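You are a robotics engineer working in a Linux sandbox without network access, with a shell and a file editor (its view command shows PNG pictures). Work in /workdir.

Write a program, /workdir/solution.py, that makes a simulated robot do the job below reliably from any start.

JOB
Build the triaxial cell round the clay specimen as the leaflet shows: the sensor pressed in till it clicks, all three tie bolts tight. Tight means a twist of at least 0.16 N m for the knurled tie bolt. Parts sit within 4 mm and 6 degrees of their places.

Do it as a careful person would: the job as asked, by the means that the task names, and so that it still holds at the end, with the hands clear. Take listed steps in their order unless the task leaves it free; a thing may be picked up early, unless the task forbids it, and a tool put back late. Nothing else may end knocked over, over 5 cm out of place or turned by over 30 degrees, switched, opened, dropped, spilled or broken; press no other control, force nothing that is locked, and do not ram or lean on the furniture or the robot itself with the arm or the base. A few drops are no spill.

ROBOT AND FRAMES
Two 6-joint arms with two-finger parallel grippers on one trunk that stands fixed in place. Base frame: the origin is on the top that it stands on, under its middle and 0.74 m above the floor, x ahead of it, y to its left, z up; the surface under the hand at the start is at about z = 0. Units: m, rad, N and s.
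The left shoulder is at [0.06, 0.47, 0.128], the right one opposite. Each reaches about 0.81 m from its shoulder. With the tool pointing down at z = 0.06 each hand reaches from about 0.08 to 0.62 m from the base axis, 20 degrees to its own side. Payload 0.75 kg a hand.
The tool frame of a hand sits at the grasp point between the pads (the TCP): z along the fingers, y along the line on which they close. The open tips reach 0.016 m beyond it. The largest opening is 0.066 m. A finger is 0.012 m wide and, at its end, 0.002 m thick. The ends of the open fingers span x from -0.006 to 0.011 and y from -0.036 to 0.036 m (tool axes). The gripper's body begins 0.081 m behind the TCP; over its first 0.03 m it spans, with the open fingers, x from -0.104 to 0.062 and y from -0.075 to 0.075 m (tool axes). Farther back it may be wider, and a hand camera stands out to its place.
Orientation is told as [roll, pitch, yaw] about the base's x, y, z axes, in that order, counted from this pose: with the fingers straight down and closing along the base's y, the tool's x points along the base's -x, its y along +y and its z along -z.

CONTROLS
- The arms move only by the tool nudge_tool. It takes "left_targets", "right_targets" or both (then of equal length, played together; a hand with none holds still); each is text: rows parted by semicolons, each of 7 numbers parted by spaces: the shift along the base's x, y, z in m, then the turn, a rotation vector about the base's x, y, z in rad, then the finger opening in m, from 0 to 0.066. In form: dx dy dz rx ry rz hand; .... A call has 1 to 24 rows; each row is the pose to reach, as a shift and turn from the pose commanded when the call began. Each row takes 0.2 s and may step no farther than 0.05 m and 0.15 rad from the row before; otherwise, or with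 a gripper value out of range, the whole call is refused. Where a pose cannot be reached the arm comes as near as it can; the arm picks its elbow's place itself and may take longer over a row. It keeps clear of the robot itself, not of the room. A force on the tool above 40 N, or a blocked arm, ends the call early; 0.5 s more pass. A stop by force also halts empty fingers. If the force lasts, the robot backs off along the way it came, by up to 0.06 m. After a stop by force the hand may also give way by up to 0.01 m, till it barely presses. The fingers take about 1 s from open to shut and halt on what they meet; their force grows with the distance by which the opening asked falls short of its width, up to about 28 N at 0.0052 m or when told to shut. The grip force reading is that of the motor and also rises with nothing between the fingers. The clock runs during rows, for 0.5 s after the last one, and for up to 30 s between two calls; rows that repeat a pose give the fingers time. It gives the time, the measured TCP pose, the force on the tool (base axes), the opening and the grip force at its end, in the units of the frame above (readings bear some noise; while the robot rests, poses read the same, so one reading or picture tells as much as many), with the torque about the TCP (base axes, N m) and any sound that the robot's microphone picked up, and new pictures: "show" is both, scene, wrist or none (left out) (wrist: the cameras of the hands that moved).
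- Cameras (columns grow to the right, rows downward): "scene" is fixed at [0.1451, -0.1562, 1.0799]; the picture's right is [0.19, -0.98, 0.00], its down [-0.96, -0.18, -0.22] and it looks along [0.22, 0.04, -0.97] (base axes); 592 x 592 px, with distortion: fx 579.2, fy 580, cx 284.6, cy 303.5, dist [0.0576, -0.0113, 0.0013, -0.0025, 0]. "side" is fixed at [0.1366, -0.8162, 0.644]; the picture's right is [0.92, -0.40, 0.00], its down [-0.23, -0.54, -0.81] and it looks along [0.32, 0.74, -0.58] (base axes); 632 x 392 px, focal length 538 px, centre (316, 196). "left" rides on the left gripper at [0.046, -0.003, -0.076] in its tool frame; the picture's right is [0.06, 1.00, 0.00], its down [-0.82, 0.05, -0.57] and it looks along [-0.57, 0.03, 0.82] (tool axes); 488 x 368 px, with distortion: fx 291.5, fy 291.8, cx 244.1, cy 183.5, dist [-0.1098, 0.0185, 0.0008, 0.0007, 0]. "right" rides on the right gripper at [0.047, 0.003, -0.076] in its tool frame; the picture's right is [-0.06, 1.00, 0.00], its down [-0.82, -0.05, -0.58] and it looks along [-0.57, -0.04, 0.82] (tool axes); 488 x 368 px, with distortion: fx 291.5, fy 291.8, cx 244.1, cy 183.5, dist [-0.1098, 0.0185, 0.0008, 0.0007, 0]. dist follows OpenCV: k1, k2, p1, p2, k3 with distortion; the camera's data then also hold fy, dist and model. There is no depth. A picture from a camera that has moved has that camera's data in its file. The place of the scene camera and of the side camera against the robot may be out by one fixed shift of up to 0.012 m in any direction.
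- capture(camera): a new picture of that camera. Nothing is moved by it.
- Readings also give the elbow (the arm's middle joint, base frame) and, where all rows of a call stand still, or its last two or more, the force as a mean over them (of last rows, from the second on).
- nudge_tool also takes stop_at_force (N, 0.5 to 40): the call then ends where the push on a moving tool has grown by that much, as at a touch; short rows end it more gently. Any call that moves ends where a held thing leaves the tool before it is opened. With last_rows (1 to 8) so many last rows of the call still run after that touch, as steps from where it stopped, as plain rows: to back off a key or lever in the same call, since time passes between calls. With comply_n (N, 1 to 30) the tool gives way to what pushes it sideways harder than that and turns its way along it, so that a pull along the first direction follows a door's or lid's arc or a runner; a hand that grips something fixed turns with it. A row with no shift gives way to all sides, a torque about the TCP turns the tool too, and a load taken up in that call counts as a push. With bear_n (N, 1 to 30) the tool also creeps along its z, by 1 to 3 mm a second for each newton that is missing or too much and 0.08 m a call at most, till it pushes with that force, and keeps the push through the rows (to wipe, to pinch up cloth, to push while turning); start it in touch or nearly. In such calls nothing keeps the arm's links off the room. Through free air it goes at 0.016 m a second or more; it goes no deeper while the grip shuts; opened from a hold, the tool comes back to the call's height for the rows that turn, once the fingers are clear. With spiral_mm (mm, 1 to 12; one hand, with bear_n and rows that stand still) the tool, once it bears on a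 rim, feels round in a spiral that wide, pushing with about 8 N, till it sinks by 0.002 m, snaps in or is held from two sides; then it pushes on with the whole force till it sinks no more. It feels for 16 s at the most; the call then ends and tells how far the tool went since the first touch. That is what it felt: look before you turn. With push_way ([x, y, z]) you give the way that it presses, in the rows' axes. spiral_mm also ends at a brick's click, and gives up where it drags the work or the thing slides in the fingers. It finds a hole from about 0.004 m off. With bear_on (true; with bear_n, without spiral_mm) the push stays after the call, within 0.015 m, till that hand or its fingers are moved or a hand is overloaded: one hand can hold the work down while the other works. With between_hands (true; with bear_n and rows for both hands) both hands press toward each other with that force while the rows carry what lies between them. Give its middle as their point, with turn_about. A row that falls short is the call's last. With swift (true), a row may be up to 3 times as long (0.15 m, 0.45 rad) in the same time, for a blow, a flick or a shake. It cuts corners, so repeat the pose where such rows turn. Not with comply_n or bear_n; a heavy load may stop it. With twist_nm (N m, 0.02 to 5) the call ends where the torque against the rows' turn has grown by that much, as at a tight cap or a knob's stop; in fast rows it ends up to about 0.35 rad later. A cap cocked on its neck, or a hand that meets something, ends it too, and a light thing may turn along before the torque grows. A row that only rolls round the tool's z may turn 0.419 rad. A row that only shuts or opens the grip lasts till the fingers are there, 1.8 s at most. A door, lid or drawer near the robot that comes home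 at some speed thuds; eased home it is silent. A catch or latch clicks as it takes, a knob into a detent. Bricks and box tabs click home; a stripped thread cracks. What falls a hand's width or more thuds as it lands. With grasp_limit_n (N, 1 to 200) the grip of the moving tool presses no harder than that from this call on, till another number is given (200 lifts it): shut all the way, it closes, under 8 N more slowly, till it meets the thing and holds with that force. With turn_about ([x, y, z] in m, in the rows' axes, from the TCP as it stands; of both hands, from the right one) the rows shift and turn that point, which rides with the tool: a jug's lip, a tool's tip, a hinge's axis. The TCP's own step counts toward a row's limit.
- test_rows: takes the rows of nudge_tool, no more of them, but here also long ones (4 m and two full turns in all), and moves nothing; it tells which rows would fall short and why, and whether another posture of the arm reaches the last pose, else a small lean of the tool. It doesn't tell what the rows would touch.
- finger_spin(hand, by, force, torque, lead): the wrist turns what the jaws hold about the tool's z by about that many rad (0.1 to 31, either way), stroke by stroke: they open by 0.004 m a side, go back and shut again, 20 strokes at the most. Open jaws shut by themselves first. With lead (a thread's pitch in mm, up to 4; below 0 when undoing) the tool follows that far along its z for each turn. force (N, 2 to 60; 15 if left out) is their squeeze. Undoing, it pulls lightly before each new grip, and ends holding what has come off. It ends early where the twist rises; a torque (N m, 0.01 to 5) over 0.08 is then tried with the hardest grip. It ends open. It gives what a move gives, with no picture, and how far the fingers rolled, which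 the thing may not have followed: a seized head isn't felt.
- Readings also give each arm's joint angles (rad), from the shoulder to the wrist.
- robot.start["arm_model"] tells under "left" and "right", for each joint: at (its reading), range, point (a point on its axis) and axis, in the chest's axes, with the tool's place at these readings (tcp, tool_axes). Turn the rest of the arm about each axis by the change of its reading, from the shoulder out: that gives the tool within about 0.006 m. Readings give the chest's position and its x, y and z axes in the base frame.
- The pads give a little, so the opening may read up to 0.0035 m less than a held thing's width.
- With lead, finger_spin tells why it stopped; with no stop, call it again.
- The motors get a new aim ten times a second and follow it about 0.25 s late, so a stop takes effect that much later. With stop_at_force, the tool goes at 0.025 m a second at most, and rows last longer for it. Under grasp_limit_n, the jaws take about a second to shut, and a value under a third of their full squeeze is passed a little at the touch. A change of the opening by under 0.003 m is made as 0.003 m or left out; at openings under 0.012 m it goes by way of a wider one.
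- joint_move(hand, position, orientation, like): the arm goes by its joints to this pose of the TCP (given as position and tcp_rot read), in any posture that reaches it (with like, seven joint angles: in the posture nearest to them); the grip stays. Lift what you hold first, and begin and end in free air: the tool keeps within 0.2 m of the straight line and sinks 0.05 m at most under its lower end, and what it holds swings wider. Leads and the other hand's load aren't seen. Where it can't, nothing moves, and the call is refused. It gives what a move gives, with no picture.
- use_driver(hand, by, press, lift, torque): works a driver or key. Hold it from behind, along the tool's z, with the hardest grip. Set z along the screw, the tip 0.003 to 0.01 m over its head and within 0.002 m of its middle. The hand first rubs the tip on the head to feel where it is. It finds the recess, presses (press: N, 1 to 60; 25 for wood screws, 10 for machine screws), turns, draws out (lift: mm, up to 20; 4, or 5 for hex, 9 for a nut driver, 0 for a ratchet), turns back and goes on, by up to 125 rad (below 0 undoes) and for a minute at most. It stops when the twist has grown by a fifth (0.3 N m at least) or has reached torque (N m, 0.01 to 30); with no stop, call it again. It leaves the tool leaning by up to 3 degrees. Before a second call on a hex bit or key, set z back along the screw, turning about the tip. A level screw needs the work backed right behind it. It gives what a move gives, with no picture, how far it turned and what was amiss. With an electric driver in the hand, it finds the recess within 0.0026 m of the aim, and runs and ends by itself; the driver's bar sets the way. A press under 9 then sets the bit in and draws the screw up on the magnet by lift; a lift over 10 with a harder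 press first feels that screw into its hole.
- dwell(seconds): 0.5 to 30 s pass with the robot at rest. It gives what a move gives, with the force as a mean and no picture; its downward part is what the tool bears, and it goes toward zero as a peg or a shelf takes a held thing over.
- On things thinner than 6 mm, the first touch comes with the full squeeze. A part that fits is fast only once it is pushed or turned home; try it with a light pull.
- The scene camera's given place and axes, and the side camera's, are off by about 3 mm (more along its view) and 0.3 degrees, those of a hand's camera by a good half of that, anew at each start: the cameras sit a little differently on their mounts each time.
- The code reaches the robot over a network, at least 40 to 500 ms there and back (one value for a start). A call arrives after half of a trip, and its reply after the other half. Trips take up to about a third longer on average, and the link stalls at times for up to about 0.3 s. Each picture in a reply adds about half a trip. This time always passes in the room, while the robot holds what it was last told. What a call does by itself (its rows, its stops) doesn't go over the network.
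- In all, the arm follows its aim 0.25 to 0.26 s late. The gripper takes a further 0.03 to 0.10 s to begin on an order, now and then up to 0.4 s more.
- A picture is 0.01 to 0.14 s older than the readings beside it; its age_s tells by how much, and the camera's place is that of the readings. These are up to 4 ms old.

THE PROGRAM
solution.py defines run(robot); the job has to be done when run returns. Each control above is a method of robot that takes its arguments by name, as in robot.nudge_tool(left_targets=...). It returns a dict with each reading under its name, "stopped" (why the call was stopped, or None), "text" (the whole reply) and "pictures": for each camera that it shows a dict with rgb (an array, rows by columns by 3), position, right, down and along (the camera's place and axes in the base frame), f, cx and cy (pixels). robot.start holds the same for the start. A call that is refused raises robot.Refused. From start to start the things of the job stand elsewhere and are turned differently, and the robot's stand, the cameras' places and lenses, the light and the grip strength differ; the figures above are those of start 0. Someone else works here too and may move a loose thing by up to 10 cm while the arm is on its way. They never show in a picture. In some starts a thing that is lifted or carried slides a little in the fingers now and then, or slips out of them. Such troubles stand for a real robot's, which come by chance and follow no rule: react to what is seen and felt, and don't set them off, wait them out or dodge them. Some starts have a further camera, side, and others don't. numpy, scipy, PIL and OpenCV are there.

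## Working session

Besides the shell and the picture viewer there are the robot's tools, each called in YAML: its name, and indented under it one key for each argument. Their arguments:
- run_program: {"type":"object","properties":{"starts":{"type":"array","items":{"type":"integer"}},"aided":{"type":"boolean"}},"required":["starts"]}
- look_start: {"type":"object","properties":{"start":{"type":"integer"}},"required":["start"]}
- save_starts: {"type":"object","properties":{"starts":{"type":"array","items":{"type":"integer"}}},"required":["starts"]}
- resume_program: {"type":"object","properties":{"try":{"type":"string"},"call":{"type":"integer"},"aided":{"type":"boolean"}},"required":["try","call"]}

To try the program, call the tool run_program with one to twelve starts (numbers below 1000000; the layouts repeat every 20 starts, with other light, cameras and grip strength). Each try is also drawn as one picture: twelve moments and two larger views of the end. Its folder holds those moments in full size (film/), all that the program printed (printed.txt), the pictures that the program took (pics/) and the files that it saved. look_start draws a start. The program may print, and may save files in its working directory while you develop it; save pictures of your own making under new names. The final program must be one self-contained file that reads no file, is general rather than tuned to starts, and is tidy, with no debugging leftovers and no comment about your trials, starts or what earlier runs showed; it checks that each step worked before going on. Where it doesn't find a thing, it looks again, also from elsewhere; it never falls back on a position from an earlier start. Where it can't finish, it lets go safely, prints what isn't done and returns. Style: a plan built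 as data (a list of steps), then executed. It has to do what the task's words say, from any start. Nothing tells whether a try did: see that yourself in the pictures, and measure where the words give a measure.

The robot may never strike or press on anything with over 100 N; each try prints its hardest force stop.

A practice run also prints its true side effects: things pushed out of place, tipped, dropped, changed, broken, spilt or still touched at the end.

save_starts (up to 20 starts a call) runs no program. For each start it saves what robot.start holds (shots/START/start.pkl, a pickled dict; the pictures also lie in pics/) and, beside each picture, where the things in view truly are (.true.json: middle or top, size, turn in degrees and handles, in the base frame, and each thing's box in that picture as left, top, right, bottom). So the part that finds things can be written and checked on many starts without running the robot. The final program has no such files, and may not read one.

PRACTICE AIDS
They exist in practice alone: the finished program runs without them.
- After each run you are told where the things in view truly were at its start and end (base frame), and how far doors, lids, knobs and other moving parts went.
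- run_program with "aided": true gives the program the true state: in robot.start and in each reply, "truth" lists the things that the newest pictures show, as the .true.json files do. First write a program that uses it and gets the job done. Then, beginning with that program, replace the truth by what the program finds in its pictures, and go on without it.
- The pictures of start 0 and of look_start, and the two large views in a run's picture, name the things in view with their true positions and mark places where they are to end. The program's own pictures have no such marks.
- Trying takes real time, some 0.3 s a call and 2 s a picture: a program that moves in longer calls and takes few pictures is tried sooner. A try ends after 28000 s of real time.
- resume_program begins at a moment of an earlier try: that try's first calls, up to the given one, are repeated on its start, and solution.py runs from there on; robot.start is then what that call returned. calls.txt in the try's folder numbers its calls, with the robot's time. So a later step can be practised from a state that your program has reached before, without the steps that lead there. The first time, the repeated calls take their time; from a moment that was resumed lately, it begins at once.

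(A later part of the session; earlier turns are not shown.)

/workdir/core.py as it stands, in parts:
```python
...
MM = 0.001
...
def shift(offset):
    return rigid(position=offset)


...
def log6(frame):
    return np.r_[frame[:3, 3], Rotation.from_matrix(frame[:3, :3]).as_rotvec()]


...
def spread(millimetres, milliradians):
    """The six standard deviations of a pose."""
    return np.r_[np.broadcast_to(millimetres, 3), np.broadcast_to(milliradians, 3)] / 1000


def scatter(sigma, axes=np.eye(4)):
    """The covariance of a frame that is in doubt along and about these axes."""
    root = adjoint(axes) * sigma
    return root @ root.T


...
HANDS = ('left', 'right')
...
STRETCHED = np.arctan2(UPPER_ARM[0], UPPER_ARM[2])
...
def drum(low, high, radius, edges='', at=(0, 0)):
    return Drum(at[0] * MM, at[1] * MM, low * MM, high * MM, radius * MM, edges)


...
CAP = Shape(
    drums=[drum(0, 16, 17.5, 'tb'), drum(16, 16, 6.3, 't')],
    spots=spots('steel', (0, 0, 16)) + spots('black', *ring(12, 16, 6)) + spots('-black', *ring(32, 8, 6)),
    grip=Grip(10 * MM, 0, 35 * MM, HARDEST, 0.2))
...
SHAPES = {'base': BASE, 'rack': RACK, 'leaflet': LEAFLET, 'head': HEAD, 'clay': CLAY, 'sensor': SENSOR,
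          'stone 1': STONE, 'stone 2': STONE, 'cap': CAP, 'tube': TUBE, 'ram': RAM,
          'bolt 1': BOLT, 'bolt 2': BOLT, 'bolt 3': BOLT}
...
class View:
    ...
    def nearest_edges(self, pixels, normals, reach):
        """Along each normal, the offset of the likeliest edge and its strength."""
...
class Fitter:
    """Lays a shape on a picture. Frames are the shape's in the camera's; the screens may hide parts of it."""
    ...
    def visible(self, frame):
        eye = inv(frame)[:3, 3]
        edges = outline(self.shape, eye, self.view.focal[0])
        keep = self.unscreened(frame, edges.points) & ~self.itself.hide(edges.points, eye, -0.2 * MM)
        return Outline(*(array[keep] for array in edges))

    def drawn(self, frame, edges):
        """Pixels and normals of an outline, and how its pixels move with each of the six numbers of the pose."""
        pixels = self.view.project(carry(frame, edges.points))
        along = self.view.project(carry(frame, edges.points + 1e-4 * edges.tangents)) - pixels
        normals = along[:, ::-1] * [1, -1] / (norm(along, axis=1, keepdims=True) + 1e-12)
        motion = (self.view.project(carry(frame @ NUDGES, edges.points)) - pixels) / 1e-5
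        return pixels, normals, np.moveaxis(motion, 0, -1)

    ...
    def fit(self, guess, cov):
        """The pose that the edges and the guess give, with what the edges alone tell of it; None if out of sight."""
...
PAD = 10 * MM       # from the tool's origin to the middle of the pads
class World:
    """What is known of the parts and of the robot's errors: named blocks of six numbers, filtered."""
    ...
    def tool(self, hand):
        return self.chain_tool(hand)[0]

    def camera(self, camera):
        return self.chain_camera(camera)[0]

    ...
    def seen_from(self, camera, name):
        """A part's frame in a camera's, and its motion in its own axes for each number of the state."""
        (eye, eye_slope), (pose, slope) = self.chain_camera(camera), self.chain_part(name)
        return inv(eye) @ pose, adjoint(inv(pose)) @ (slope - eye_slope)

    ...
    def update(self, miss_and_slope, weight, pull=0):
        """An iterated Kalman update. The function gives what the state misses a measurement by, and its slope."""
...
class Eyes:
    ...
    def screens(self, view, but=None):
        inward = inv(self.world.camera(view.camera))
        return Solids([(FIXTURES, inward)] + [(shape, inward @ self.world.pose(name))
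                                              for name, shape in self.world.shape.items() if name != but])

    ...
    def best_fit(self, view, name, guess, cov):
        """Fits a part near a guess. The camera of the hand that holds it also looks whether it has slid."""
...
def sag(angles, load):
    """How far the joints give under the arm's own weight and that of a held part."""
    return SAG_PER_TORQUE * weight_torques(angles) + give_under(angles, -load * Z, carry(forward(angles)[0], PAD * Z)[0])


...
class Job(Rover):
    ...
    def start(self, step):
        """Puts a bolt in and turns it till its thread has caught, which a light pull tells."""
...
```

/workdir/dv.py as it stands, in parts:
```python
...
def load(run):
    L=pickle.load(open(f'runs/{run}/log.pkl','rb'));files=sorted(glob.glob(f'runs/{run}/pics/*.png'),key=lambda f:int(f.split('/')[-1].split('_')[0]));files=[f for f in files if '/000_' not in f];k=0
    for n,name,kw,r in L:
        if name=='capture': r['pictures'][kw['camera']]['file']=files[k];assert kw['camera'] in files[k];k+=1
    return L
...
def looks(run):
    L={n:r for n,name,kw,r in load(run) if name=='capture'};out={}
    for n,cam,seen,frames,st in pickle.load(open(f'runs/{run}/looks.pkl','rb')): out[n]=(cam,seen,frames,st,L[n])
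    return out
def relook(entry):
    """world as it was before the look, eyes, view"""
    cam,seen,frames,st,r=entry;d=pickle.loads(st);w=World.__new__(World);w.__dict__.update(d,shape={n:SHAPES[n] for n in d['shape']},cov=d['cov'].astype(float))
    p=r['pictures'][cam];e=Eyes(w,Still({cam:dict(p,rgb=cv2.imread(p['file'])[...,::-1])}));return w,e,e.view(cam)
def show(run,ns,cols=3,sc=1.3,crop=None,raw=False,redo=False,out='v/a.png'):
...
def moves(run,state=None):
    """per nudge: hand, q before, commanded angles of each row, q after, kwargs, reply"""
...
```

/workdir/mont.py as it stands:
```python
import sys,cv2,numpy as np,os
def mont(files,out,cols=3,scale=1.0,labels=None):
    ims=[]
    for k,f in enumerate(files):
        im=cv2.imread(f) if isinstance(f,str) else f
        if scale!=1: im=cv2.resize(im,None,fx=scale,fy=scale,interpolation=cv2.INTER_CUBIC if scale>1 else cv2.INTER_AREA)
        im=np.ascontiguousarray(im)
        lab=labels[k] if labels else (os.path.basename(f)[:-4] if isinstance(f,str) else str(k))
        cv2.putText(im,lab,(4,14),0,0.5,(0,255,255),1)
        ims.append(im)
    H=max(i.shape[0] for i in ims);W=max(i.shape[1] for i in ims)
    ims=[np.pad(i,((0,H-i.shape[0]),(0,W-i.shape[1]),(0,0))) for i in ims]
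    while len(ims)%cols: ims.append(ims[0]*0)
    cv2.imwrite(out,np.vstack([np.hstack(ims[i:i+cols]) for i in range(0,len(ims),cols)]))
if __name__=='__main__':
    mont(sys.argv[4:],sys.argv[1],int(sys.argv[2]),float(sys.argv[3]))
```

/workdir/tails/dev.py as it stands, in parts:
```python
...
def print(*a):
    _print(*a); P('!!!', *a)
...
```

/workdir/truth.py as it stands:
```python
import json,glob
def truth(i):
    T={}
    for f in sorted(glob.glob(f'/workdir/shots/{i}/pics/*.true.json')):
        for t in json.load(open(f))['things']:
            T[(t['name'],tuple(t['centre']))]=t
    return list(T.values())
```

```bash
cd /workdir && cat > t21.py <<'E'
from dv import *
import sys
run,a,b=sys.argv[1],int(sys.argv[2]),int(sys.argv[3])
for n,h,q0,A,q1,kw,r in moves(run):
    if a<=n<=b:
        print(n,h[0],len(A),'bend %.2f'%(q1[2]-STRETCHED),'moved',(q1-q0)*1000,'push',(A[-2]-A[-1])*1000,'res',(q1-A[-1]-sag(q1,float(sys.argv[4])))*1000,'F',np.array(r[h+'_ft_force']))
E
python3 t21.py 027_start320 274 302 3; sed -n 308,321p runs/027_start320/dev.txt | cut -c1-120; python3 t21.py 026_start300 274 298 3; sed -n 960,985p runs/027_start317/dev.txt | cut -c1-120;  python3 t21.py 027_start317 826 838 0
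```

```text
274 l 10 bend 1.96 moved [  -0.2 -126.7  -27.7 -254.7   -4.9  306.4] push [  0.  -16.8  -8.   -2.6   3.2   2.8] res [-0.7  3.6  3.4 -1.5  1.5  2.4] F [ 3.8 -2.1 -7. ]
276 r 16 bend 1.39 moved [ -374.3    -2.1  -207.5   567.3   563.8 -1212.1] push [-2.2 -0.  -8.   2.6  3.2 -2.8] res [ 1.4 -9.3 -6.7  3.1 -3.5  2.6] F [-4.7 -2.2 -4.1]
277 l 24 bend 0.78 moved [ -265.    408.6 -1174.5 -1159.2   192.   1545.7] push [  5.8 -19.8  34.2  27.2  -2.  -37.2] res [ -0.6 -25.1  10.4  10.4  -7.  -10.7] F [-12.5  18.6 -10.4]
278 l 13 bend 0.46 moved [ -49.3  176.  -317.2 -249.1   29.1  340.5] push [-2.2 22.9 -8.  -2.6  3.2  2.8] res [ -0.7  -5.6 -10.8  -2.1   5.4   1.6] F [-9.4 13.7 -9.9]
281 l 7 bend 0.54 moved [  1.7  -0.1  75.2   3.  -60.3  -3. ] push [  0.  -22.8   8.    2.6  -3.2  -2.8] res [ 0.7  1.6  1.  -2.5 -7.7  5.1] F [ 12.2 -19.2   2.1]
282 l 4 bend 0.53 moved [ -1.5  -1.3 -10.7   9.3  10.  -16.1] push [ -2.2 -22.8  -8.    2.6   3.2  -2.8] res [-0.8  3.  -4.9  6.  -3.  -6. ] F [ 12.  -17.8   1.3]
285 l 6 bend 0.58 moved [ -0.1  -0.7  50.5  -5.3 -42.    7.2] push [  0.  -22.8   8.   -2.6  -3.2   2.8] res [ -1.    8.2   6.7   1.3 -11.8   0.6] F [ 4.1 -8.  -5.2]
286 l 6 bend 0.57 moved [ 1.3 -1.3 -7.2 -4.9  8.8  2. ] push [ -0.  -22.8  -8.    2.6   3.2  -2.8] res [ 0.4 11.1  5.5 -4.3 -7.7  3.6] F [ 4.1 -6.  -5.5]
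287 l 4 bend 0.58 moved [ 2.  -0.6  9.   0.9 -6.6  1.7] push [  0.  -22.8  -8.    2.6   0.   -2.8] res [  2.5  14.   15.2  -7.7 -14.    6.7] F [ 16.9 -28.   -0.9]
290 l 6 bend 0.57 moved [  0.1  -2.5 -15.6   4.3   8.4  -1.5] push [ -2.2 -22.8  -8.    2.6   3.2  -2.8] res [ 2.7 14.8  6.6 -7.2 -6.   9.8] F [ 17.3 -27.   -0.6]
291 l 4 bend 0.58 moved [-4.  -0.6 11.8  8.5 -3.9 -9.5] push [ -2.2 -22.8   8.    2.6  -3.2  -2.8] res [ 0.7 14.8 17.6  0.9 -9.2  1.9] F [-2.9  5.2 -4.3]
295 l 4 bend 0.57 moved [ 0.2 -1.7 -7.3 -2.9  3.7 -0.1] push [  0.  -22.8  -8.   -2.6   0.    2.8] res [ 1.1 13.9  8.1  0.6 -4.8  1.9] F [ 6.6 -9.6 -5.4]
298 l 7 bend 0.61 moved [ -0.5  -1.2  42.4   1.1 -50.5  -7.6] push [  0.  -22.8   8.    0.   -3.2  -2.8] res [ 0.5 15.8 -3.1  0.3 -5.   0.1] F [ 13.  -22.1  -0.8]
301 l 2 bend 0.61 moved [ 0.1 -9.7  1.2  2.  -5.7 -0. ] push [0. 0. 0. 0. 0. 0.] res [  0.7   6.2  -1.9   2.3 -10.8   0.1] F [ 2.6 -3.8 -3.7]
302 l 12 bend 0.94 moved [  -8.3 -282.6  323.2   19.2  -56.1  -27. ] push [ -1.6 -21.    8.    2.6  -3.2  -2.8] res [  0.7 -14.1   0.3  -0.3 -12.8   0.2] F [ 4.5 -5.   0.3]
  272 look left ok: hd  
  273 grip l 0 -> 27.5 32.7 
  274 move l 6 rows t=485 miss [-1.5  1.3 -3.3] tz -0.26 
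  275 look left ok: hd  
     offset head [  26.3  398.  -102.6] lean 0.7 
     in hand vs plan [-0.1  0.   0.1  2.5  4.8 -3.4]
  276 move r 12 rows t=490 miss [0.5 0.2 1.9] 
  278 move l 33 rows t=499 miss [-0.7 -0.   7.6] 
  279 look left ok: hd  
  280 look right ok: be hd te b1  
     offset head [-0.2 -0.5 40.8] lean 0.6 
  281 move l 3 rows t=501 miss [ 0.7 -0.4 -5.8] 
  282 move l 1 rows t=503 miss [ 0.8  0.  -1.3] 
  283 look left ok: hd  
274 l 9 bend 1.96 moved [   3.2 -119.3  -26.3 -244.1  -10.4  281.7] push [ -0.  -16.8  -8.   -2.6   3.2   2.8] res [  3.    2.8   4.6   8.8  -0.1 -10.1] F [ 1.8 -0.2 -5.1]
276 r 16 bend 1.37 moved [ -381.     -3.7  -199.2   582.4   549.7 -1216.6] push [-2.2  0.  -8.   2.6  3.2 -2.8] res [  2.  -10.1  -2.3  -0.4  -6.4   3.5] F [3.7 1.4 1.1]
277 l 24 bend 0.79 moved [ -261.9   410.1 -1164.3 -1193.4   194.3  1578.6] push [  5.5 -18.9  32.9  26.6  -2.3 -36.9] res [  2.8 -28.2  18.3   5.4 -10.8  -6.9] F [-12.3  18.6  -9.1]
278 l 13 bend 0.47 moved [ -51.5  184.1 -321.4 -239.4   31.8  340.2] push [-2.2 22.9 -8.  -2.6  3.2  2.8] res [ -0.2   2.5 -10.7   3.3   1.7  -0.7] F [ 3.8 -4.6 -2.6]
283 l 6 bend 0.57 moved [  1.5 -13.9 100.   -4.2 -72.9   5.4] push [  0.  -22.8   8.    0.   -3.2   0. ] res [ 1.1 10.9 -9.  -2.8 12.5  8.1] F [-13.9  22.5  -8.5]
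287 l 6 bend 0.57 moved [-0.7 -0.9  2.2  0.5 -7.6 -3.5] push [ -2.2 -22.8  -8.    2.6   3.2  -2.8] res [  1.    3.1  11.7  -3.6 -17.1   5.9] F [ 6.3 -9.8 -4.3]
288 l 6 bend 0.56 moved [  0.   -1.3 -14.3   1.8  23.5  -0.3] push [ -2.2 -22.9  -8.    2.6   3.2  -2.8] res [ 1.4  6.2  6.6 -2.8 -2.5  6.4] F [ 0.1 -0.9 -6.4]
289 l 6 bend 0.55 moved [ 0.1 -1.6 -7.3  0.2 -3.6 -1.8] push [ -2.2 -22.9  -8.    2.6  -3.2  -2.8] res [ 1.8  8.   0.8 -3.2 -1.2  5.3] F [-3.1  5.7 -8.4]
292 l 4 bend 0.54 moved [ -0.2  -0.8 -12.3  -0.2   9.7   0.3] push [-2.2 -0.  -8.   2.6  3.2 -2.8] res [ 2.3  5.5 -0.9 -4.5 -3.   6.5] F [ 1.7 -2.4 -6.5]
295 l 8 bend 0.59 moved [ -1.4  -0.2  47.    7.2 -43.7 -10.5] push [-1.2 -0.   8.   2.6 -3.2 -2.8] res [ 1.4  6.5 -3.7 -2.8 -2.1  2.8] F [ 6.5 -9.6 -2.9]
298 l 2 bend 0.59 moved [ 0.2 -1.2  0.4  0.1 -4.7  0. ] push [0. 0. 0. 0. 0. 0.] res [ 1.6  5.3 -3.2 -2.7 -6.8  2.8] F [ 4.8 -6.1 -3.2]
  827 look right ok: hd sr b1 b3  
  828 look left ok: be hd sr te rm b1 b2 b3  
     offset bolt 3 [0.1 0.3 0.7] lean 0.1 
  829 grip r 0 -> 27.0 24.5 
     circle -1.30 
  830 move r 16 rows t=1938 miss [-0.6  0.3  0.1] tz 0.16 
  831 grip r 41 -> 41.5 0.1 
     circle 1.29 
  832 move r 13 rows t=1944 miss [-0.3  0.4 -0.3] 
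  833 look right ok: hd sr b1 b3  
  834 look left ok: be hd sr te rm b1 b2 b3  
     offset bolt 3 [0.1 0.4 0.7] lean 0.1 
  835 grip r 0 -> 27.0 24.1 
     circle -1.30 
  837 move r 16 rows t=1953 miss [  3.4 -12.6   1.2] tz 0.07 stopped in row 18 (right hand): the force on the tool passe
  838 grip r 41 -> 40.9 0.0 
     circle 1.29 
  839 move r 13 rows t=1959 miss [ 1.   0.5 -0.3] 
  840 look right ok: hd sr b1 b3  
  841 look left ok: be hd sr te rm b1 b2 b3  
     offset bolt 3 [0.1 0.4 0.6] lean 0.1 
  842 move r 1 rows t=1962 miss [ 0.8 -0.8  0.3] 
  843 grip r 0 -> 27.0 23.3 
     circle -1.30 
  844 move r 16 rows t=1969 miss [-0.9  0.6  0.4] tz 0.19 
  845 grip r 41 -> 40.599999999999994 0.1 
826 r 17 bend 0.94 moved [    5.6  -141.5   233.2    -7.1  -247.4 -1270. ] push [ -2.2 -19.2   8.    2.6  -3.2  -2.8] res [ 3.3  1.   1.5 -0.9 -1.8  2.9] F [ 0.1  0.2 -1.9]
829 r 2 bend 0.94 moved [-1.  -1.  -0.6 -1.3  7.2  1.8] push [0. 0. 0. 0. 0. 0.] res [ 2.3  0.1  0.9 -2.2  5.4  4.7] F [0.8 1.6 0.9]
830 r 20 bend 0.71 moved [  -4.8  141.6 -229.4   11.4  238.4 1265.5] push [-2.2 20.2 -8.   2.6  3.2  2.8] res [ 1.7 -3.3  6.4  4.6 -2.6 -9.1] F [-13.  -18.3 -12.2]
831 r 2 bend 0.71 moved [-0.2  1.  -2.1  0.2  1.7  4.9] push [0. 0. 0. 0. 0. 0.] res [ 1.5 -2.4  4.3  4.8 -0.9 -4.1] F [-0.7  0.1 -1.1]
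832 r 17 bend 0.95 moved [    5.2  -144.4   236.     -8.9  -247.6 -1270.6] push [ -2.2 -19.2   8.    2.6  -3.2  -2.8] res [ 3.1 -1.5  4.9  0.1 -2.1  4.2] F [-4.8 -7.3 -5.6]
835 r 2 bend 0.95 moved [-0.6 -0.1 -1.9 -0.4  3.3 -0.3] push [0. 0. 0. 0. 0. 0.] res [ 2.4 -1.5  3.  -0.3  1.2  3.9] F [-2.4 -5.4 -0.9]
836 r 20 bend 0.72 moved [ -14.4  143.5 -229.8   -8.1  270.8 1255.4] push [-2.2 20.2 -8.   2.6  3.2  2.8] res [ -7.9  -3.4   8.6 -13.2  25.6 -19.5] F [ 7.4 12.2 14.2]
838 r 2 bend 0.72 moved [-1.9  0.1 -1.5  6.7 -6.3  3.1] push [0. 0. 0. 0. 0. 0.] res [-3.5 -1.5  2.1  1.8  3.4 -1.6] F [ 0.1  0.5 -0.5]
```

```bash
cd /workdir && cat t13.py; python3 t13.py 027_start316 027_start309 027_start317 | cut -c1-900; for r in 316 309; do ./dk 027_start$r "STEP 4" "STEP 5" | tail -22 | cut -c1-110; done;  ./dk 027_start317 "STEP 2" "STEP 4" | grep -v "look\|TAKE" | cut -c1-110
```

```text
from dv import *
import sys
for s in sys.argv[1:]:
    print('==',s)
    rows={}
    for f in sorted(glob.glob(f'runs/{s}/state_*.pkl'),key=lambda f:int(f.split('_')[-1][:-4])):
        k,w,*_=pickle.load(open(f,'rb'))
        if k>8 and k<14: continue
        for n in('stone 1','clay','stone 2','cap'):
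            if w['holder'].get(n)=='base': rows.setdefault(n,[]).append('%d:(%.1f %.1f)'%(k,*(w['value']['base'][:3,:3]@w['value'][n][:3,3])[:2]*1000))
    for n,r in rows.items(): print(n.ljust(8),*r)
== 027_start316
stone 1  2:(-0.7 -1.1) 3:(-0.8 -1.2) 4:(-0.8 -1.2) 5:(-0.8 -1.2) 6:(-0.8 -1.2) 7:(-0.8 -1.2) 8:(-0.8 -1.2) 14:(-0.8 -1.2)
clay     3:(0.6 -0.2) 4:(1.0 -0.1) 5:(1.1 -0.1) 6:(1.1 -0.1) 7:(1.1 -0.1) 8:(1.1 -0.1) 14:(1.1 -0.0)
stone 2  4:(-0.5 -0.1) 5:(-0.6 -0.1) 6:(-0.5 -0.2) 7:(-0.5 -0.2) 8:(-0.5 -0.2) 14:(-0.5 -0.1)
cap      5:(-0.9 2.3) 6:(-0.7 1.9) 7:(-0.7 1.9) 8:(-0.7 1.9) 14:(-0.7 2.0)
== 027_start309
stone 1  2:(0.0 0.2) 3:(0.2 0.1) 4:(0.2 0.1) 5:(0.2 0.1) 6:(0.2 0.1) 7:(0.2 0.2) 8:(0.2 0.2) 14:(0.2 0.2)
clay     3:(0.7 -0.3) 4:(0.7 -0.4) 5:(0.7 -0.4) 6:(0.8 -0.5) 7:(0.8 -0.4) 8:(0.8 -0.4) 14:(0.7 -0.4)
stone 2  4:(0.3 0.1) 5:(0.4 0.3) 6:(0.5 0.3) 7:(0.5 0.3) 8:(0.5 0.3) 14:(0.5 0.3)
cap      5:(-1.6 -1.7) 6:(-1.6 -1.7) 7:(-1.6 -1.7) 8:(-1.6 -1.7) 14:(-1.6 -1.7)
== 027_start317
stone 1  2:(-0.4 0.0) 3:(-0.3 0.1) 4:(-0.3 0.2) 5:(-0.3 0.1) 6:(-0.3 0.1) 7:(-0.3 0.1) 8:(-0.3 0.1) 14:(-0.3 0.1)
clay     3:(0.1 1.2) 4:(0.4 2.0) 5:(0.4 1.9) 6:(0.4 1.9) 7:(0.4 1.9) 8:(0.4 1.9) 14:(0.5 1.9)
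stone 2  4:(0.4 0.2) 5:(0.3 0.4) 6:(0.3 0.4) 7:(0.4 0.4) 8:(0.4 0.4) 14:(0.4 0.4)
cap      5:(0.1 -0.2) 6:(0.1 -0.2) 7:(0.1 -0.2) 8:(0.1 -0.2) 14:(0.1 -0.2)

STEP 4 stack cap call 191 cpu 47 mem 276| 192 S: be hd sr cp te rm b1 b2 b3|
TAKE cap left cost 2.2 o57 [40.9 30.]| 195 L: be hd cp te| 197 L: hd cp te| 199 L: be hd cp te| 203 grip l 0 -
STEP 5 fit tube call 224 cpu 51 mem 276|

STEP 4 stack cap call 197 cpu 50 mem 274| 198 S: hd sr cp te rm b1 b2 b3|
TAKE cap right cost 1.3 o57 [37.6 7.5]| 200 R: cp| 202 R: cp| 207 R: cp| 208 grip r 0 -> 33.3 23.1| 210 R: cp|
STEP 5 fit tube call 229 cpu 54 mem 274|

STEP 2 stack clay call 122 cpu 49 mem 249| 123 S: be cy s1 s2 cp te rm b1 b2 b3|
STEP 3 stack stone 2 call 163 cpu 54 mem 249| 164 S: be hd sr s2 cp rm b1 b2 b3|
STEP 4 stack cap call 196 cpu 60 mem 249|
```

```bash
cd /workdir && for r in 316 309; do awk '/^STEP 4/,/^STEP 5/' runs/027_start$r/dev.txt | grep -v look | tail -16 | cut -c1-110; done; awk '/^STEP 2/,/^STEP 4/' runs/027_start317/dev.txt | grep -v "look\|TAKE" | grep -A12 -B3 LOWER | cut -c1-110; python3 t14.py 026 027 | sed -n 2,5p
```

```text
     offset cap [-218.3  308.5  -77.4] lean 1.1 
     in hand vs plan [ 1.1 -0.5 -2.2 12.9 19.5 -1.8]
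  206 move r 2 rows t=378 miss [ 0.4  0.6 -0.1] 
  208 move l 36 rows t=388 miss [-3.4 -2.2  0.9] 
     offset cap [-3.5 -2.2 31.3] lean 0.5 
  211 move l 2 rows t=391 miss [0.3 0.7 0.2] 
     offset cap [ 0.4  0.7 18.2] lean 0.1 
  214 move l 2 rows t=393 miss [0.5 0.7 0.5] 
     offset cap [0.6 0.7 7.9] lean 0.1 
     LOWER
  217 move l 2 rows t=396 miss [ 0.1  0.7 -1.2] tz -0.02 
     offset cap [ 0.3  0.5 -0.9] lean 0.2 
  220 grip l 49 -> 49.3 0.1 
  221 move l 8 rows t=401 miss [ 0.3  1.  -1.1] 
     offset cap [-1.1  2.2  0. ] lean 0.6 
STEP 5 fit tube call 224 cpu 51 mem 276
     offset cap [-266.2   73.9  -78. ] lean 1.4 
     in hand vs plan [  0.5  -0.8  -1.4 -29.6 -15.7   3.3]
  211 move l 6 rows t=441 miss [-0.8  0.  -2.2] 
  213 move r 18 rows t=448 miss [-0.9 -0.4  1.1] 
     offset cap [-0.7 -0.1 30.5] lean 0.3 
  216 move r 2 rows t=451 miss [1.1 0.7 1.5] 
     offset cap [ 0.8  1.  19.3] lean 0.3 
  219 move r 2 rows t=454 miss [ 0.5  0.3 -0.6] 
     offset cap [0.2 0.5 7.6] lean 0.2 
     LOWER
  222 move r 2 rows t=457 miss [ 0.3  0.2 -0.6] tz 0.01 
     offset cap [ 0.4  0.4 -0.3] lean 0.2 
  225 grip r 49 -> 49.099999999999994 0.1 
  226 move r 8 rows t=464 miss [ 0.3  0.  -0.4] 
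     offset cap [-1.8 -1.6  0.1] lean 0.6 
STEP 5 fit tube call 229 cpu 54 mem 274
  145 move r 2 rows t=360 miss [0.5 1.1 0.4] 
  146 move r 1 rows t=362 miss [ 0.4 -0.3 -2.1] 
     offset clay [ 0.3 -0.2  5.8] lean 0.1 
     LOWER
  149 move r 2 rows t=365 miss [-1.5 -1.1 -0.6] tz -0.04 
     offset clay [-1.5 -1.6  0.1] lean 0.3 
  152 move r 1 rows t=368 miss [-0.5 -0.6 -2.7] tz 0.01 
  153 move r 1 rows t=370 miss [ 0.2 -0.7 -1.5] 
     offset clay [ 0.2 -0.4  6.8] lean 0.2 
  156 move r 2 rows t=373 miss [-0.8 -0.5  1.8] tz -0.03 
     offset clay [-0.7  0.   1.3] lean 0.2 
  159 grip r 49 -> 48.7 0.2 
  160 move r 7 rows t=379 miss [-0.2 -0.2 -0.4] 
     offset clay [0.  1.2 0.4] lean 0.3 
STEP 3 stack stone 2 call 163 cpu 54 mem 249
  166 move l 26 rows t=392 miss [-0.9 -0.2 -1.2] 
--
     offset stone 2 [ 0.3  0.1 17.8] lean 0.1 
  186 move r 2 rows t=434 miss [0.3 0.  0.2] 
     offset stone 2 [0.4 0.2 8.5] lean 0.1 
     LOWER
  189 move r 2 rows t=437 miss [ 0.4 -0.  -0.2] tz -0.06 
     offset stone 2 [0.2 0.  0.8] lean 0.1 
  192 grip r 49 -> 49.3 0.1 
  193 move r 8 rows t=444 miss [ 0.6  0.5 -0.1] 
     offset stone 2 [ 0.2  0.2 -0. ] lean 0.1 
STEP 4 stack cap call 196 cpu 60 mem 249
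1 24 hover [0.3 0.7 1.  1.2] movemiss [0.2 0.6 1.  1.3] z [-0.3  0.4  1.3  2.3] land [0.4 0.7 1.3 1.6] z [0.2 0.9 2.  3.1] final [0.3 0.8 1.4 1.6] retry 0.29
2 24 hover [0.2 0.7 1.  1.1] movemiss [0.4 0.8 1.4 1.9] z [-0.4  0.   1.1  2.7] land [0.3 0.9 1.5 2.4] z [0.  0.5 1.4 2.9] final [0.3 0.9 1.3 1.4] retry 0.25
3 24 hover [0.2 0.6 1.1 1.3] movemiss [0.3 0.8 1.6 2.5] z [-0.3  0.5  2.   2.7] land [0.4 0.9 2.  2.3] z [0.3 0.9 2.6 3.1] final [0.2 0.7 1.1 1.3] retry 0.50
4 24 hover [0.3 0.7 1.  1.2] movemiss [0.2 0.7 1.3 2.3] z [-0.5  0.1  0.9  4.2] land [0.3 0.7 1.4 2.3] z [-0.4  0.4  2.4  4.4] final [0.2 0.5 1.4 2.5] retry 0.21
```

```bash
cd /workdir && cat > t22.py <<'E'
from dv import *
import re,sys
R={}
for d in sorted(glob.glob('runs/02[567]_*')):
    txt=open(d+'/dev.txt').read();K={n:st for n,c,s,f,st in pickle.load(open(d+'/looks.pkl','rb'))}
    for blk in re.split(r'(?=STEP )',txt):
        m=re.match(r'STEP ([1-4]) stack (.*) call',blk)
        if not m or '!!!' in blk or 'LOWER' not in blk: continue
        g=list(re.finditer(r'(\d+) grip (\w) 49 ',blk))[-1];pre,post=blk[:g.start()],blk[g.end():]
        o=lambda s:np.array(re.findall(r'offset [a-z 0-9]*\[([^]]*)\]',s)[-1].split(),float)
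        n=max(k for k in K if k<int(g[1]));dd=pickle.loads(K[n]);w=World.__new__(World);w.__dict__.update(dd)
        T=w.tool('left' if g[2]=='l' else 'right');y=T[:3,1];x=np.cross(y,-Z);s=o(post)-o(pre)
        tilt=np.degrees(np.arcsin(T[:3,2]@x))
        R.setdefault(m[2],[]).append((s@x,s@y,o(pre)[2],tilt,int(d[-3:]),np.hypot(*o(post)[:2])))
for k,r in R.items():
    r=np.array(r);print(k,len(r),'mean',r[:,:2].mean(0),'sd',r[:,:2].std(0),'final',np.percentile(r[:,5],[50,90,100]));print('  big',*[x for x in r if np.hypot(*x[:2])>1.3])
E
python3 t22.py
```

```text
stone 1 33 mean [-0.1 -0.1] sd [0.3 0.2] final [0.8 1.4 2.1]
  big
clay 34 mean [0.3 0. ] sd [0.5 0.3] final [0.9 1.3 1.5]
  big [  1.7  -0.3  -0.2 -30.5 216.    0.9] [ -1.4   0.2   1.3  -8.1 317.    1.2]
stone 2 34 mean [-0.1 -0. ] sd [0.4 0.2] final [0.7 1.3 1.7]
  big
cap 34 mean [0.4 0. ] sd [0.9 0.2] final [0.7 2.  2.5]
  big [ -1.3   0.1   0.7  19.1 204.    0.9] [  1.6   0.1  -1.1 -10.  209.    2.4] [  1.7   0.2  -1.6 -10.1 217.    1.6] [  3.    0.3  -0.3 -10.2 309.    2.4] [  2.2  -0.3  -0.9 -31.6 316.    2.5] [  1.5   0.1   0.1 -10.  330.    1.5]
```

```bash
cd /workdir && cat > t23.py <<'E'
from dv import *
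ims=[];lab=[]
for run,ns in (('027_start309',(223,)),('027_start316',(218,)),('027_start330',None),('025_start204',None),('026_start312',None),('027_start308',None)):
    K=looks(run)
    if ns is None: ns=[[n for n,e in K.items() if pickle.loads(e[3])['holder'].get('cap')==e[0]][-1]]
    for n in ns:
        show(run,[n],1,3,crop=('cap',10,150),out='v/t.png');ims.append(cv2.imread('v/t.png'))
        ims[-1]=np.uint8(255*(ims[-1]/255)**0.55);lab.append(run[-3:])
mont(ims,'v/a.png',3,1,['        '+l for l in lab])
E
python3 t23.py
```

```text
(no output)
```

View /workdir/v/a.png

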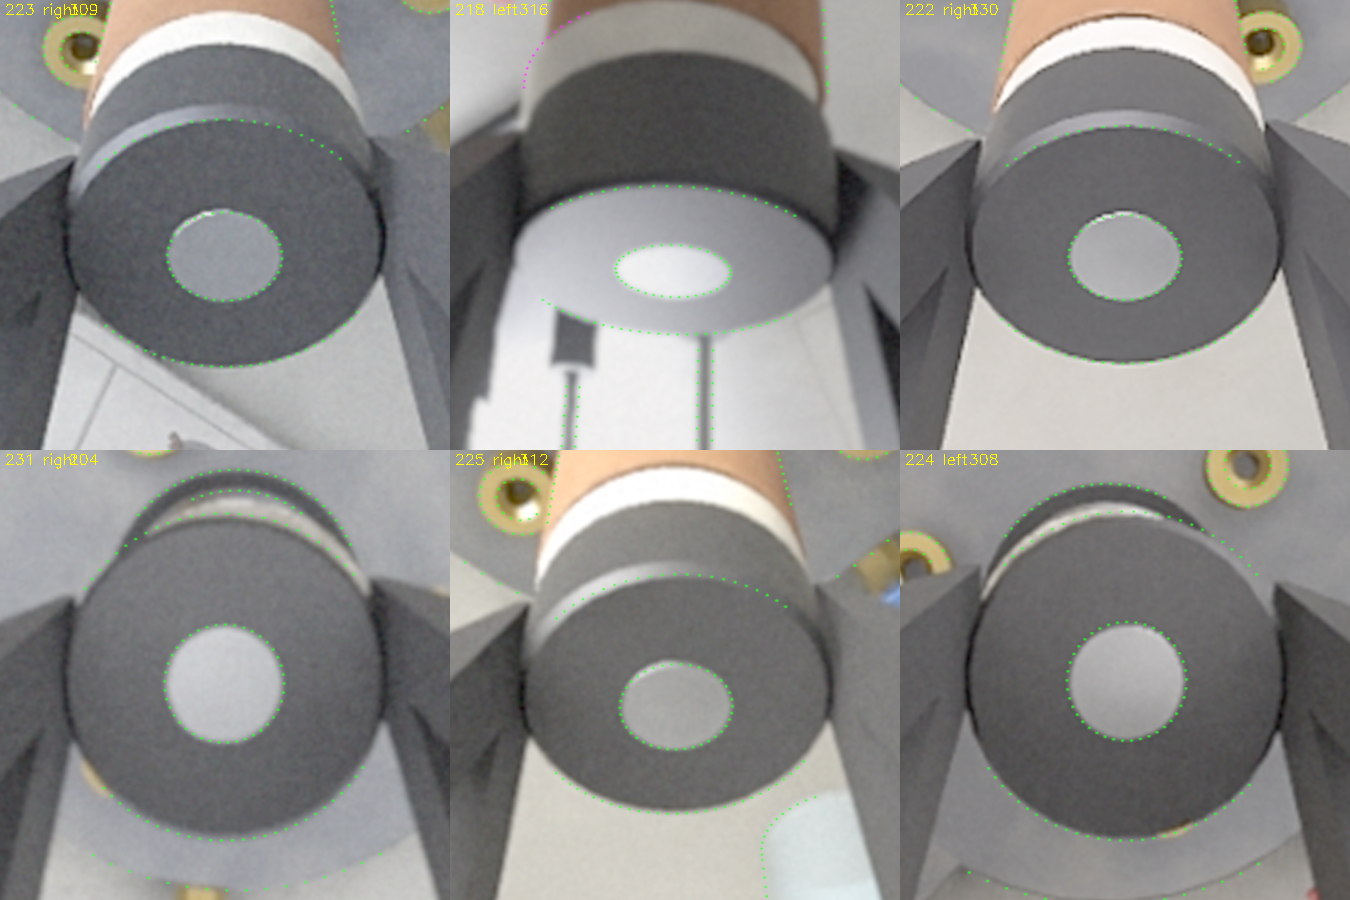

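```bash
cd /workdir && cat > t24.py <<'E'
from dv import *
G=[]
for d in sorted(glob.glob('runs/02[67]_*')):
    run=d.split('/')[1];K=looks(run);ns=[n for n,e in K.items() if pickle.loads(e[3])['holder'].get('cap')==e[0]]
    for n in ns[:1]:
        w,e,v=relook(K[n]);v.edge_maps;G.append((run,n,v,e.screens(v,'cap'),w.seen_from(v.camera,'cap')[0],w.pads('cap')))
def shape(p):
    r,z,rd,zd=p
    return CAP._replace(drums=[drum(0,z,17.5,'tb'),drum(z,16,r,'t'),drum(16,zd,rd,'t')])
def score(sh,show=False):
    out=[];B=[]
    for run,n,v,sc,fr,pads in G:
        F=Fitter(v,sh,sc);F.colour=lambda f:1;f=F.fit(fr,scatter(spread(1.5,15),pads))
        ed=F.visible(f.frame);px,nm,_=F.drawn(f.frame,ed);o,st=v.nearest_edges(px,nm,2)
        out.append(np.mean((st>2.5)*np.exp(-(o/0.6)**2)));B.append(np.r_[(norm(f.frame[:3,3])-norm(fr[:3,3]))*1000,log6(inv(pads)@inv(fr)@f.frame@pads)[4]*1000,f.support*100])
    if show: B=np.array(B);print('depth, tilt, support: mean',B.mean(0),'sd',B.std(0),'min',B.min(0))
    return np.mean(out)
print(len(G),score(CAP,True))
p=np.array([16.5,15,6.3,16.1]);best=score(shape(p),True);print(best)
for st in (0.3,0.15):
    for i in range(4):
        for d in (st,-st):
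            while True:
                q=p.copy();q[i]+=d
                if q[3]<16: break
                s=score(shape(q))
                if s<=best: break
                p,best=q,s
    print(p.round(2).tolist(),best,flush=True)
score(shape(p),True)
E
python3 t24.py
```

```text
depth, tilt, support: mean [ 0.3 20.7 95.1] sd [ 0.4 15.2  5. ] min [ -0.5 -17.2  77.5]
24 0.6091841745312113
depth, tilt, support: mean [ -1.1 -14.5  84.6] sd [ 1.8  5.7 13. ] min [ -6.8 -26.9  41.6]
0.42943099581789207
[18.0, 15.9, 6.3, 16.1] 0.6307016048195564
[18.0, 15.75, 6.3, 16.1] 0.6315207454408983
depth, tilt, support: mean [ 1.2 27.7 91.1] sd [ 1.1 16.3  6.9] min [-0.1  1.5 76.4]
```

```bash
cd /workdir && cat > t25.py <<'E'
from dv import *
for run in ('027_start309','027_start316','027_start330'):
    K=looks(run);ns=[n for n,e in K.items() if pickle.loads(e[3])['holder'].get('cap') in HANDS];v0=None;print(run)
    for n in ns:
        w,e,v=relook(K[n]);pads=shift(PAD*Z)
        if v0 is None: v0=w.value['cap']
        g,s=w.seen_from(v.camera,'cap');f=e.best_fit(v,'cap',g,s@w.cov@s.T)
        T=w.tool(w.holder['cap']);y=T[:3,1];x=np.cross(y,-Z);A=np.array([x,y,Z])
        d=A@T[:3,:3]@(w.value['cap']-v0)[:3,3]*1000
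        print(n,v.camera,'own' if v.camera==w.holder['cap'] else '   ',K[n][1]['cap'],'est',d,f and ('fit',A@w.camera(v.camera)[:3,:3]@(f.frame-g)[:3,3]*1000,round(f.support,2),f.count))
    print(np.array([n for n in K if ns[-1]<n<ns[-1]+6]))
E
python3 t25.py; python3 -c "
from dv import *
show('027_start309',[223,224,227,228],4,3,crop=('cap',0,110))"
```

```text
027_start309
210 right own True est [0. 0. 0.] ('fit', array([ 0.2, -0.1, -0.5]), np.float64(0.97), 129)
214 right own True est [ 0.  -0.1 -0.3] ('fit', array([-0. , -0. , -0.3]), np.float64(0.94), 130)
215 left     None est [ 0.  -0.1 -0.5] ('fit', array([2.5, 0.3, 2.1]), np.float64(0.71), 45)
217 right own True est [ 0.  -0.1 -0.5] ('fit', array([ 0. , -0. , -0.2]), np.float64(0.94), 130)
218 left     None est [-0.  -0.1 -0.6] ('fit', array([1.3, 0.5, 3.9]), np.float64(0.61), 44)
220 right own True est [ 0.  -0.1 -0.6] ('fit', array([ 0.1, -0. , -0. ]), np.float64(0.94), 129)
221 left     None est [ 0.  -0.1 -0.6] ('fit', array([ 2. , -0.3,  2.3]), np.float64(0.87), 46)
223 right own True est [ 0.  -0.1 -0.6] ('fit', array([-0.5, -0.1, -0.5]), np.float64(0.9), 90)
224 left     None est [-0.1 -0.1 -0.7] ('fit', array([1.3, 0.1, 2.3]), np.float64(0.71), 45)
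[227 228]
027_start316
205 left own True est [0. 0. 0.] ('fit', array([-0.7,  0.2, -0.6]), np.float64(1.0), 130)
209 left own True est [-0.7  0.1 -0.4] ('fit', array([0.6, 0. , 0.2]), np.float64(0.98), 132)
210 right     False est [-0.4  0.1 -0.4] ('fit', array([2.9, 0.1, 1.7]), np.float64(0.96), 26)
212 left own True est [-0.5  0.1 -0.3] ('fit', array([ 0.1, -0. ,  0. ]), np.float64(0.99), 132)
213 right     False est [-0.4  0.1 -0.3] ('fit', array([3. , 0.2, 1.6]), np.float64(0.84), 25)
215 left own True est [-0.4  0.1 -0.3] ('fit', array([ 0.1, -0. ,  0.1]), np.float64(0.98), 133)
216 right     False est [-0.4  0.1 -0.4] ('fit', array([2.5, 0.4, 1.8]), np.float64(0.92), 26)
218 left own True est [-0.4  0.1 -0.4] ('fit', array([ 0. , -0.1,  0. ]), np.float64(0.98), 90)
219 right     None est [-0.4  0.1 -0.4] None
[222 223]
027_start330
208 right own True est [0. 0. 0.] ('fit', array([-0.4, -0.1,  0.1]), np.float64(0.96), 125)
213 right own True est [-0.5 -0.1  0.1] ('fit', array([ 0.1, -0. , -0. ]), np.float64(0.97), 125)
214 left     None est [-0.5 -0.1  0.1] ('fit', array([ 3. , -0.7,  1.1]), np.float64(0.87), 46)
216 right own True est [-0.5 -0.1  0.1] ('fit', array([ 0.1, -0. , -0. ]), np.float64(0.97), 125)
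217 left     None est [-0.5 -0.1  0.1] ('fit', array([ 2.4, -0.3,  1.4]), np.float64(0.91), 47)
219 right own True est [-0.5 -0.1  0.1] ('fit', array([ 0.1,  0. , -0. ]), np.float64(0.96), 125)
220 left     None est [-0.4 -0.1  0.1] ('fit', array([ 2.4, -0.4,  1.3]), np.float64(0.98), 44)
222 right own True est [-0.4 -0.1  0.1] ('fit', array([-0.6, -0. , -0.6]), np.float64(0.96), 92)
223 left     None est [-0.6 -0.1 -0.1] ('fit', array([ 2.1, -0.5,  1.7]), np.float64(0.91), 46)
[226 227]
```

View /workdir/v/a.png

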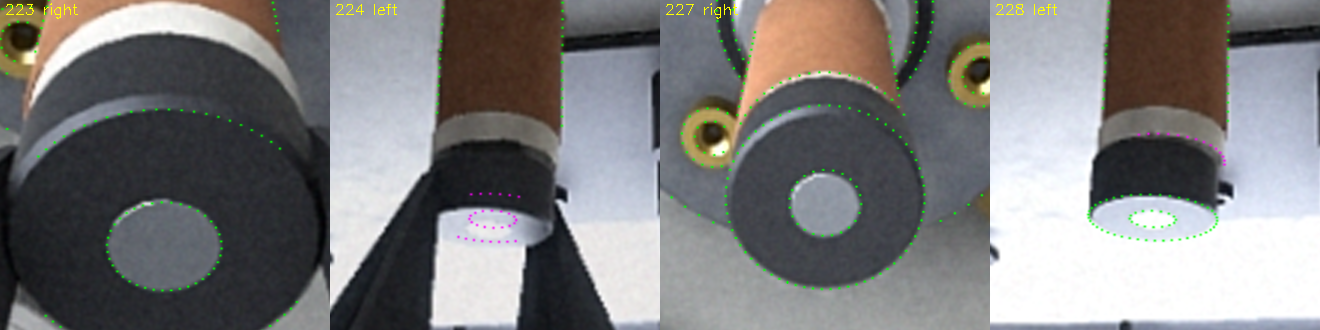

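```bash
cd /workdir && cat > t24.py <<'E'
from dv import *
import sys
part=sys.argv[1];G=[]
for d in sorted(glob.glob('runs/02[67]_*')):
    run=d.split('/')[1];K=looks(run);hs={n:pickle.loads(e[3])['holder'].get(part) for n,e in K.items()}
    own=[n for n in K if hs[n]==K[n][0]];hel=[n for n in K if hs[n] in HANDS and hs[n]!=K[n][0] and n>own[0]][:3];D=[]
    if len(own)<3: continue
    w,e,v=relook(K[own[2]]);v.edge_maps;fr=w.seen_from(v.camera,part)[0];los=w.camera(v.camera)[:3,:3]@fr[:3,3];los/=norm(los)
    g=(run,v,e.screens(v,part),fr,w.pads(part))
    for n in hel:
        w,e,v=relook(K[n]);gs,s=w.seen_from(v.camera,part);f=e.best_fit(v,part,gs,s@w.cov@s.T+scatter(spread(1.5,1)))
        if f and f.support>0.7:
            R=w.camera(v.camera)[:3,:3];u=R@gs[:3,3]/norm(gs[:3,3]);a=los-u*(u@los)
            if norm(a)>0.5: D.append(a@R@(f.frame-gs)[:3,3]/(a@a)*1000)
    if D: G.append(g+(np.median(D),))
print(len(G),np.array([g[-1] for g in G]))
def test(sh,lab):
    B=[]
    for run,v,sc,fr,pads,D in G:
        F=Fitter(v,sh,sc);F.colour=lambda f:1;true=shift(fr[:3,3]/norm(fr[:3,3])*D*MM)@fr
        f=F.fit(fr,scatter(spread(3,15),pads))
        B.append(np.r_[(norm(f.frame[:3,3])-norm(true[:3,3]))*1000,f.support*100])
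    B=np.array(B);print(lab,'mean',B.mean(0),'sd',B.std(0),B[:,0],flush=True)
test(SHAPES[part],'now')
if part=='cap':
  for c in (0.7,1.0,1.3):
    for rd,zd in((6.3,16),(6.5,16)):
        test(CAP._replace(drums=[drum(0,16-c,17.5,'tb'),drum(16-c,16,17.5-c,'t'),drum(16,zd,rd,'t')]),(c,rd))
E
python3 t24.py cap
```

```text
24 [-0.5 -1.2 -1.6 -2.2 -0.8  0.3 -1.3 -1.5 -1.6 -1.5 -2.7 -1.  -1.7  0.3 -0.3 -3.1 -3.4 -0.8 -1.4 -1.1 -0.8 -3.2 -2.4 -1.1]
now mean [ 1.8 94.8] sd [1.1 4.8] [ 0.9  1.3  1.9  2.8  1.1 -0.7  2.   2.   2.9  2.4  2.8  1.7  2.2 -0.6  0.3  3.2  3.3  1.7  2.   1.6  1.1  3.3  2.4  1.9]
(0.7, 6.3) mean [ 0.5 77.5] sd [ 2.5 14.8] [ 1.3  1.3  2.   2.6 -3.2 -5.8  1.7  2.1  1.7  1.3  1.2  0.1  2.2 -5.2 -5.   1.8  2.8 -1.   0.9  1.5  1.6  3.4  1.2  0.5]
(0.7, 6.5) mean [-0.1 77.7] sd [ 2.3 11.5] [ 1.1  0.8  1.5  1.8 -1.  -5.7  1.   1.6  0.7 -0.3  0.1 -1.3  1.5 -5.5 -5.3  0.6  2.  -0.3 -0.1  0.8  1.4  2.9  0.2 -0.7]
(1.0, 6.3) mean [-0.1 80.3] sd [ 3.1 18.2] [ 1.5  1.3  1.9  2.3 -3.3 -7.3  1.5  2.   1.   0.6  0.6 -0.8  2.1 -7.2 -7.   0.9  3.1 -2.1  0.3  1.3  1.8  3.5  0.5 -0.3]
(1.0, 6.5) mean [-0.8 76.3] sd [ 2.8 18.3] [ 1.3  1.   1.2  1.4 -3.4 -8.1  0.6  1.5 -0.  -2.5 -0.9 -3.4  1.4 -6.2 -4.2 -0.2  2.6 -4.3 -0.8  0.6  1.6  3.1 -0.6 -1.5]
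(1.3, 6.3) mean [-0.4 73.2] sd [ 3.1 17.5] [ 1.7  1.   1.6  2.  -4.8 -6.6  1.1  1.9  0.6 -0.5 -0.  -1.3  1.8 -9.3 -5.2  0.6  3.2 -3.2 -0.1  1.1  2.   3.  -0.4 -0.9]
(1.3, 6.5) mean [-1.6 68.4] sd [ 3.7 18.6] [  1.6   0.4   1.    1.1  -5.6 -10.1   0.4   1.6  -0.5  -4.   -2.1  -5.2   1.4  -6.7  -9.9  -0.5   2.8  -4.7  -1.2   0.4   1.8   2.8  -0.1  -2.8]
```

```bash
cd /workdir && python3 - <<'E'
s=open('t24.py').read()
s=s[:s.index("if part=='cap'")]+'''if part=='cap':
  for r,z in ((17.25,15.8),(17.1,15.8),(17.0,15.6),(17.1,16)):
    for rd,zd in((6.3,16),(6.15,16)):
        test(CAP._replace(drums=[drum(0,14.8,17.5,'b'),drum(14.8,z,r,'t'),drum(zd,zd,rd,'t')]),(r,z,rd))
'''
s=s.replace("g+(np.median(D),)","g+(norm(los[:2]),np.median(D))").replace("pads,D in G","pads,lat,D in G").replace("f.support*100])","f.support*100,lat])").replace("B[:,0],flush","'lateral',np.sort(B[:,0]*B[:,2])[[0,2,len(B)//2,-3,-1]],'z',np.sort(B[:,0]*np.sqrt(1-B[:,2]**2))[[0,-1]],flush")
open('t24.py','w').write(s)
E
python3 t24.py cap & (for p in "stone 2" clay ram head; do echo $p; python3 t24.py "$p"; done > v/o.txt 2>&1); wait; cat v/o.txt
```

```text
24 [-0.5 -1.2 -1.6 -2.2 -0.8  0.3 -1.3 -1.5 -1.6 -1.5 -2.7 -1.  -1.7  0.3 -0.3 -3.1 -3.4 -0.8 -1.4 -1.1 -0.8 -3.2 -2.4 -1.1]
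now mean [ 1.8 94.8  0.6] sd [1.1 4.8 0.3] lateral [-0.1  0.   1.4  2.1  2.7] z [-0.7  2.7]
(17.25, 15.8, 6.3) mean [ 0.8 93.4  0.6] sd [1.9 6.9 0.3] lateral [-0.4 -0.3  1.   1.8  2.4] z [-4.3  1.8]
(17.25, 15.8, 6.15) mean [ 1.5 94.7  0.6] sd [1.3 4.8 0.3] lateral [-0.2 -0.1  1.3  2.1  2.8] z [-1.8  2.1]
(17.1, 15.8, 6.3) mean [ 0.6 91.4  0.6] sd [ 2.  10.9  0.3] lateral [-0.5 -0.4  0.9  1.7  2.5] z [-4.1  1.7]
(17.1, 15.8, 6.15) mean [ 1.3 94.4  0.6] sd [1.7 5.3 0.3] lateral [-0.3 -0.2  1.3  2.1  2.8] z [-2.9  2.1]
(17.0, 15.6, 6.3) mean [-0.  89.9  0.6] sd [ 2.3 12.6  0.3] lateral [-0.6 -0.5  0.5  1.3  2.1] z [-5.6  1.5]
(17.0, 15.6, 6.15) mean [ 0.6 93.8  0.6] sd [2.  5.7 0.3] lateral [-0.5 -0.4  0.8  1.6  2.5] z [-4.   1.7]
(17.1, 16, 6.3) mean [ 1.  91.7  0.6] sd [ 2.1 10.5  0.3] lateral [-0.4 -0.3  1.2  2.1  2.9] z [-3.8  2. ]
(17.1, 16, 6.15) mean [ 1.7 94.7  0.6] sd [1.8 5.4 0.3] lateral [-0.3 -0.2  1.5  2.5  3.2] z [-2.7  2.7]
stone 2
24 [-0.  -0.4  0.3  0.2  0.1 -0.   0.2 -0.1 -0.2 -0.7 -1.1 -0.1 -0.3 -0.2 -0.  -0.2  2.1  0.4 -0.  -0.1  0.1  0.  -0.1 -0.8]
now mean [-0.4 94.4  0.7] sd [0.6 6.8 0.1] lateral [-2.  -0.6 -0.2  0.2  0.5] z [-1.4  0.3]
clay
24 [-0.  -1.  -1.  -0.3 -0.4 -0.4 -0.5 -0.1 -1.4 -1.1 -1.  -1.1 -0.3 -0.9 -1.  -0.8 -1.1 -1.5 -1.2 -0.5  0.3 -1.  -0.8 -0.8]
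now mean [ 1.5 98.3  0.6] sd [0.9 2.2 0.1] lateral [-0.1  0.2  0.8  1.1  1.3] z [-0.1  2.8]
ram
24 [-0.1 -1.  -0.8 -0.8 -0.3 -0.3 -0.4 -1.  -0.8 -0.3 -0.3  0.1 -0.5 -0.1 -0.4 -0.5 -0.5 -0.2 -0.5 -0.8 -0.4 -0.7 -0.6 -0.7]
now mean [ 0.5 96.8  0.5] sd [0.6 2.7 0.1] lateral [-0.3 -0.1  0.4  0.6  1.3] z [-0.6  1.4]
head
24 [ 0.2  0.1  0.1  0.   0.   0.2  0.1  0.1 -0.1  0.2  0.1 -0.   0.2 -0.1  0.3  0.1  0.2  0.9  0.3  0.1  0.4  0.2  0.3  0.3]
now mean [-0.2 91.6  0.7] sd [0.2 8.  0.1] lateral [-0.7 -0.2 -0.1  0.   0.2] z [-0.6  0.1]
```

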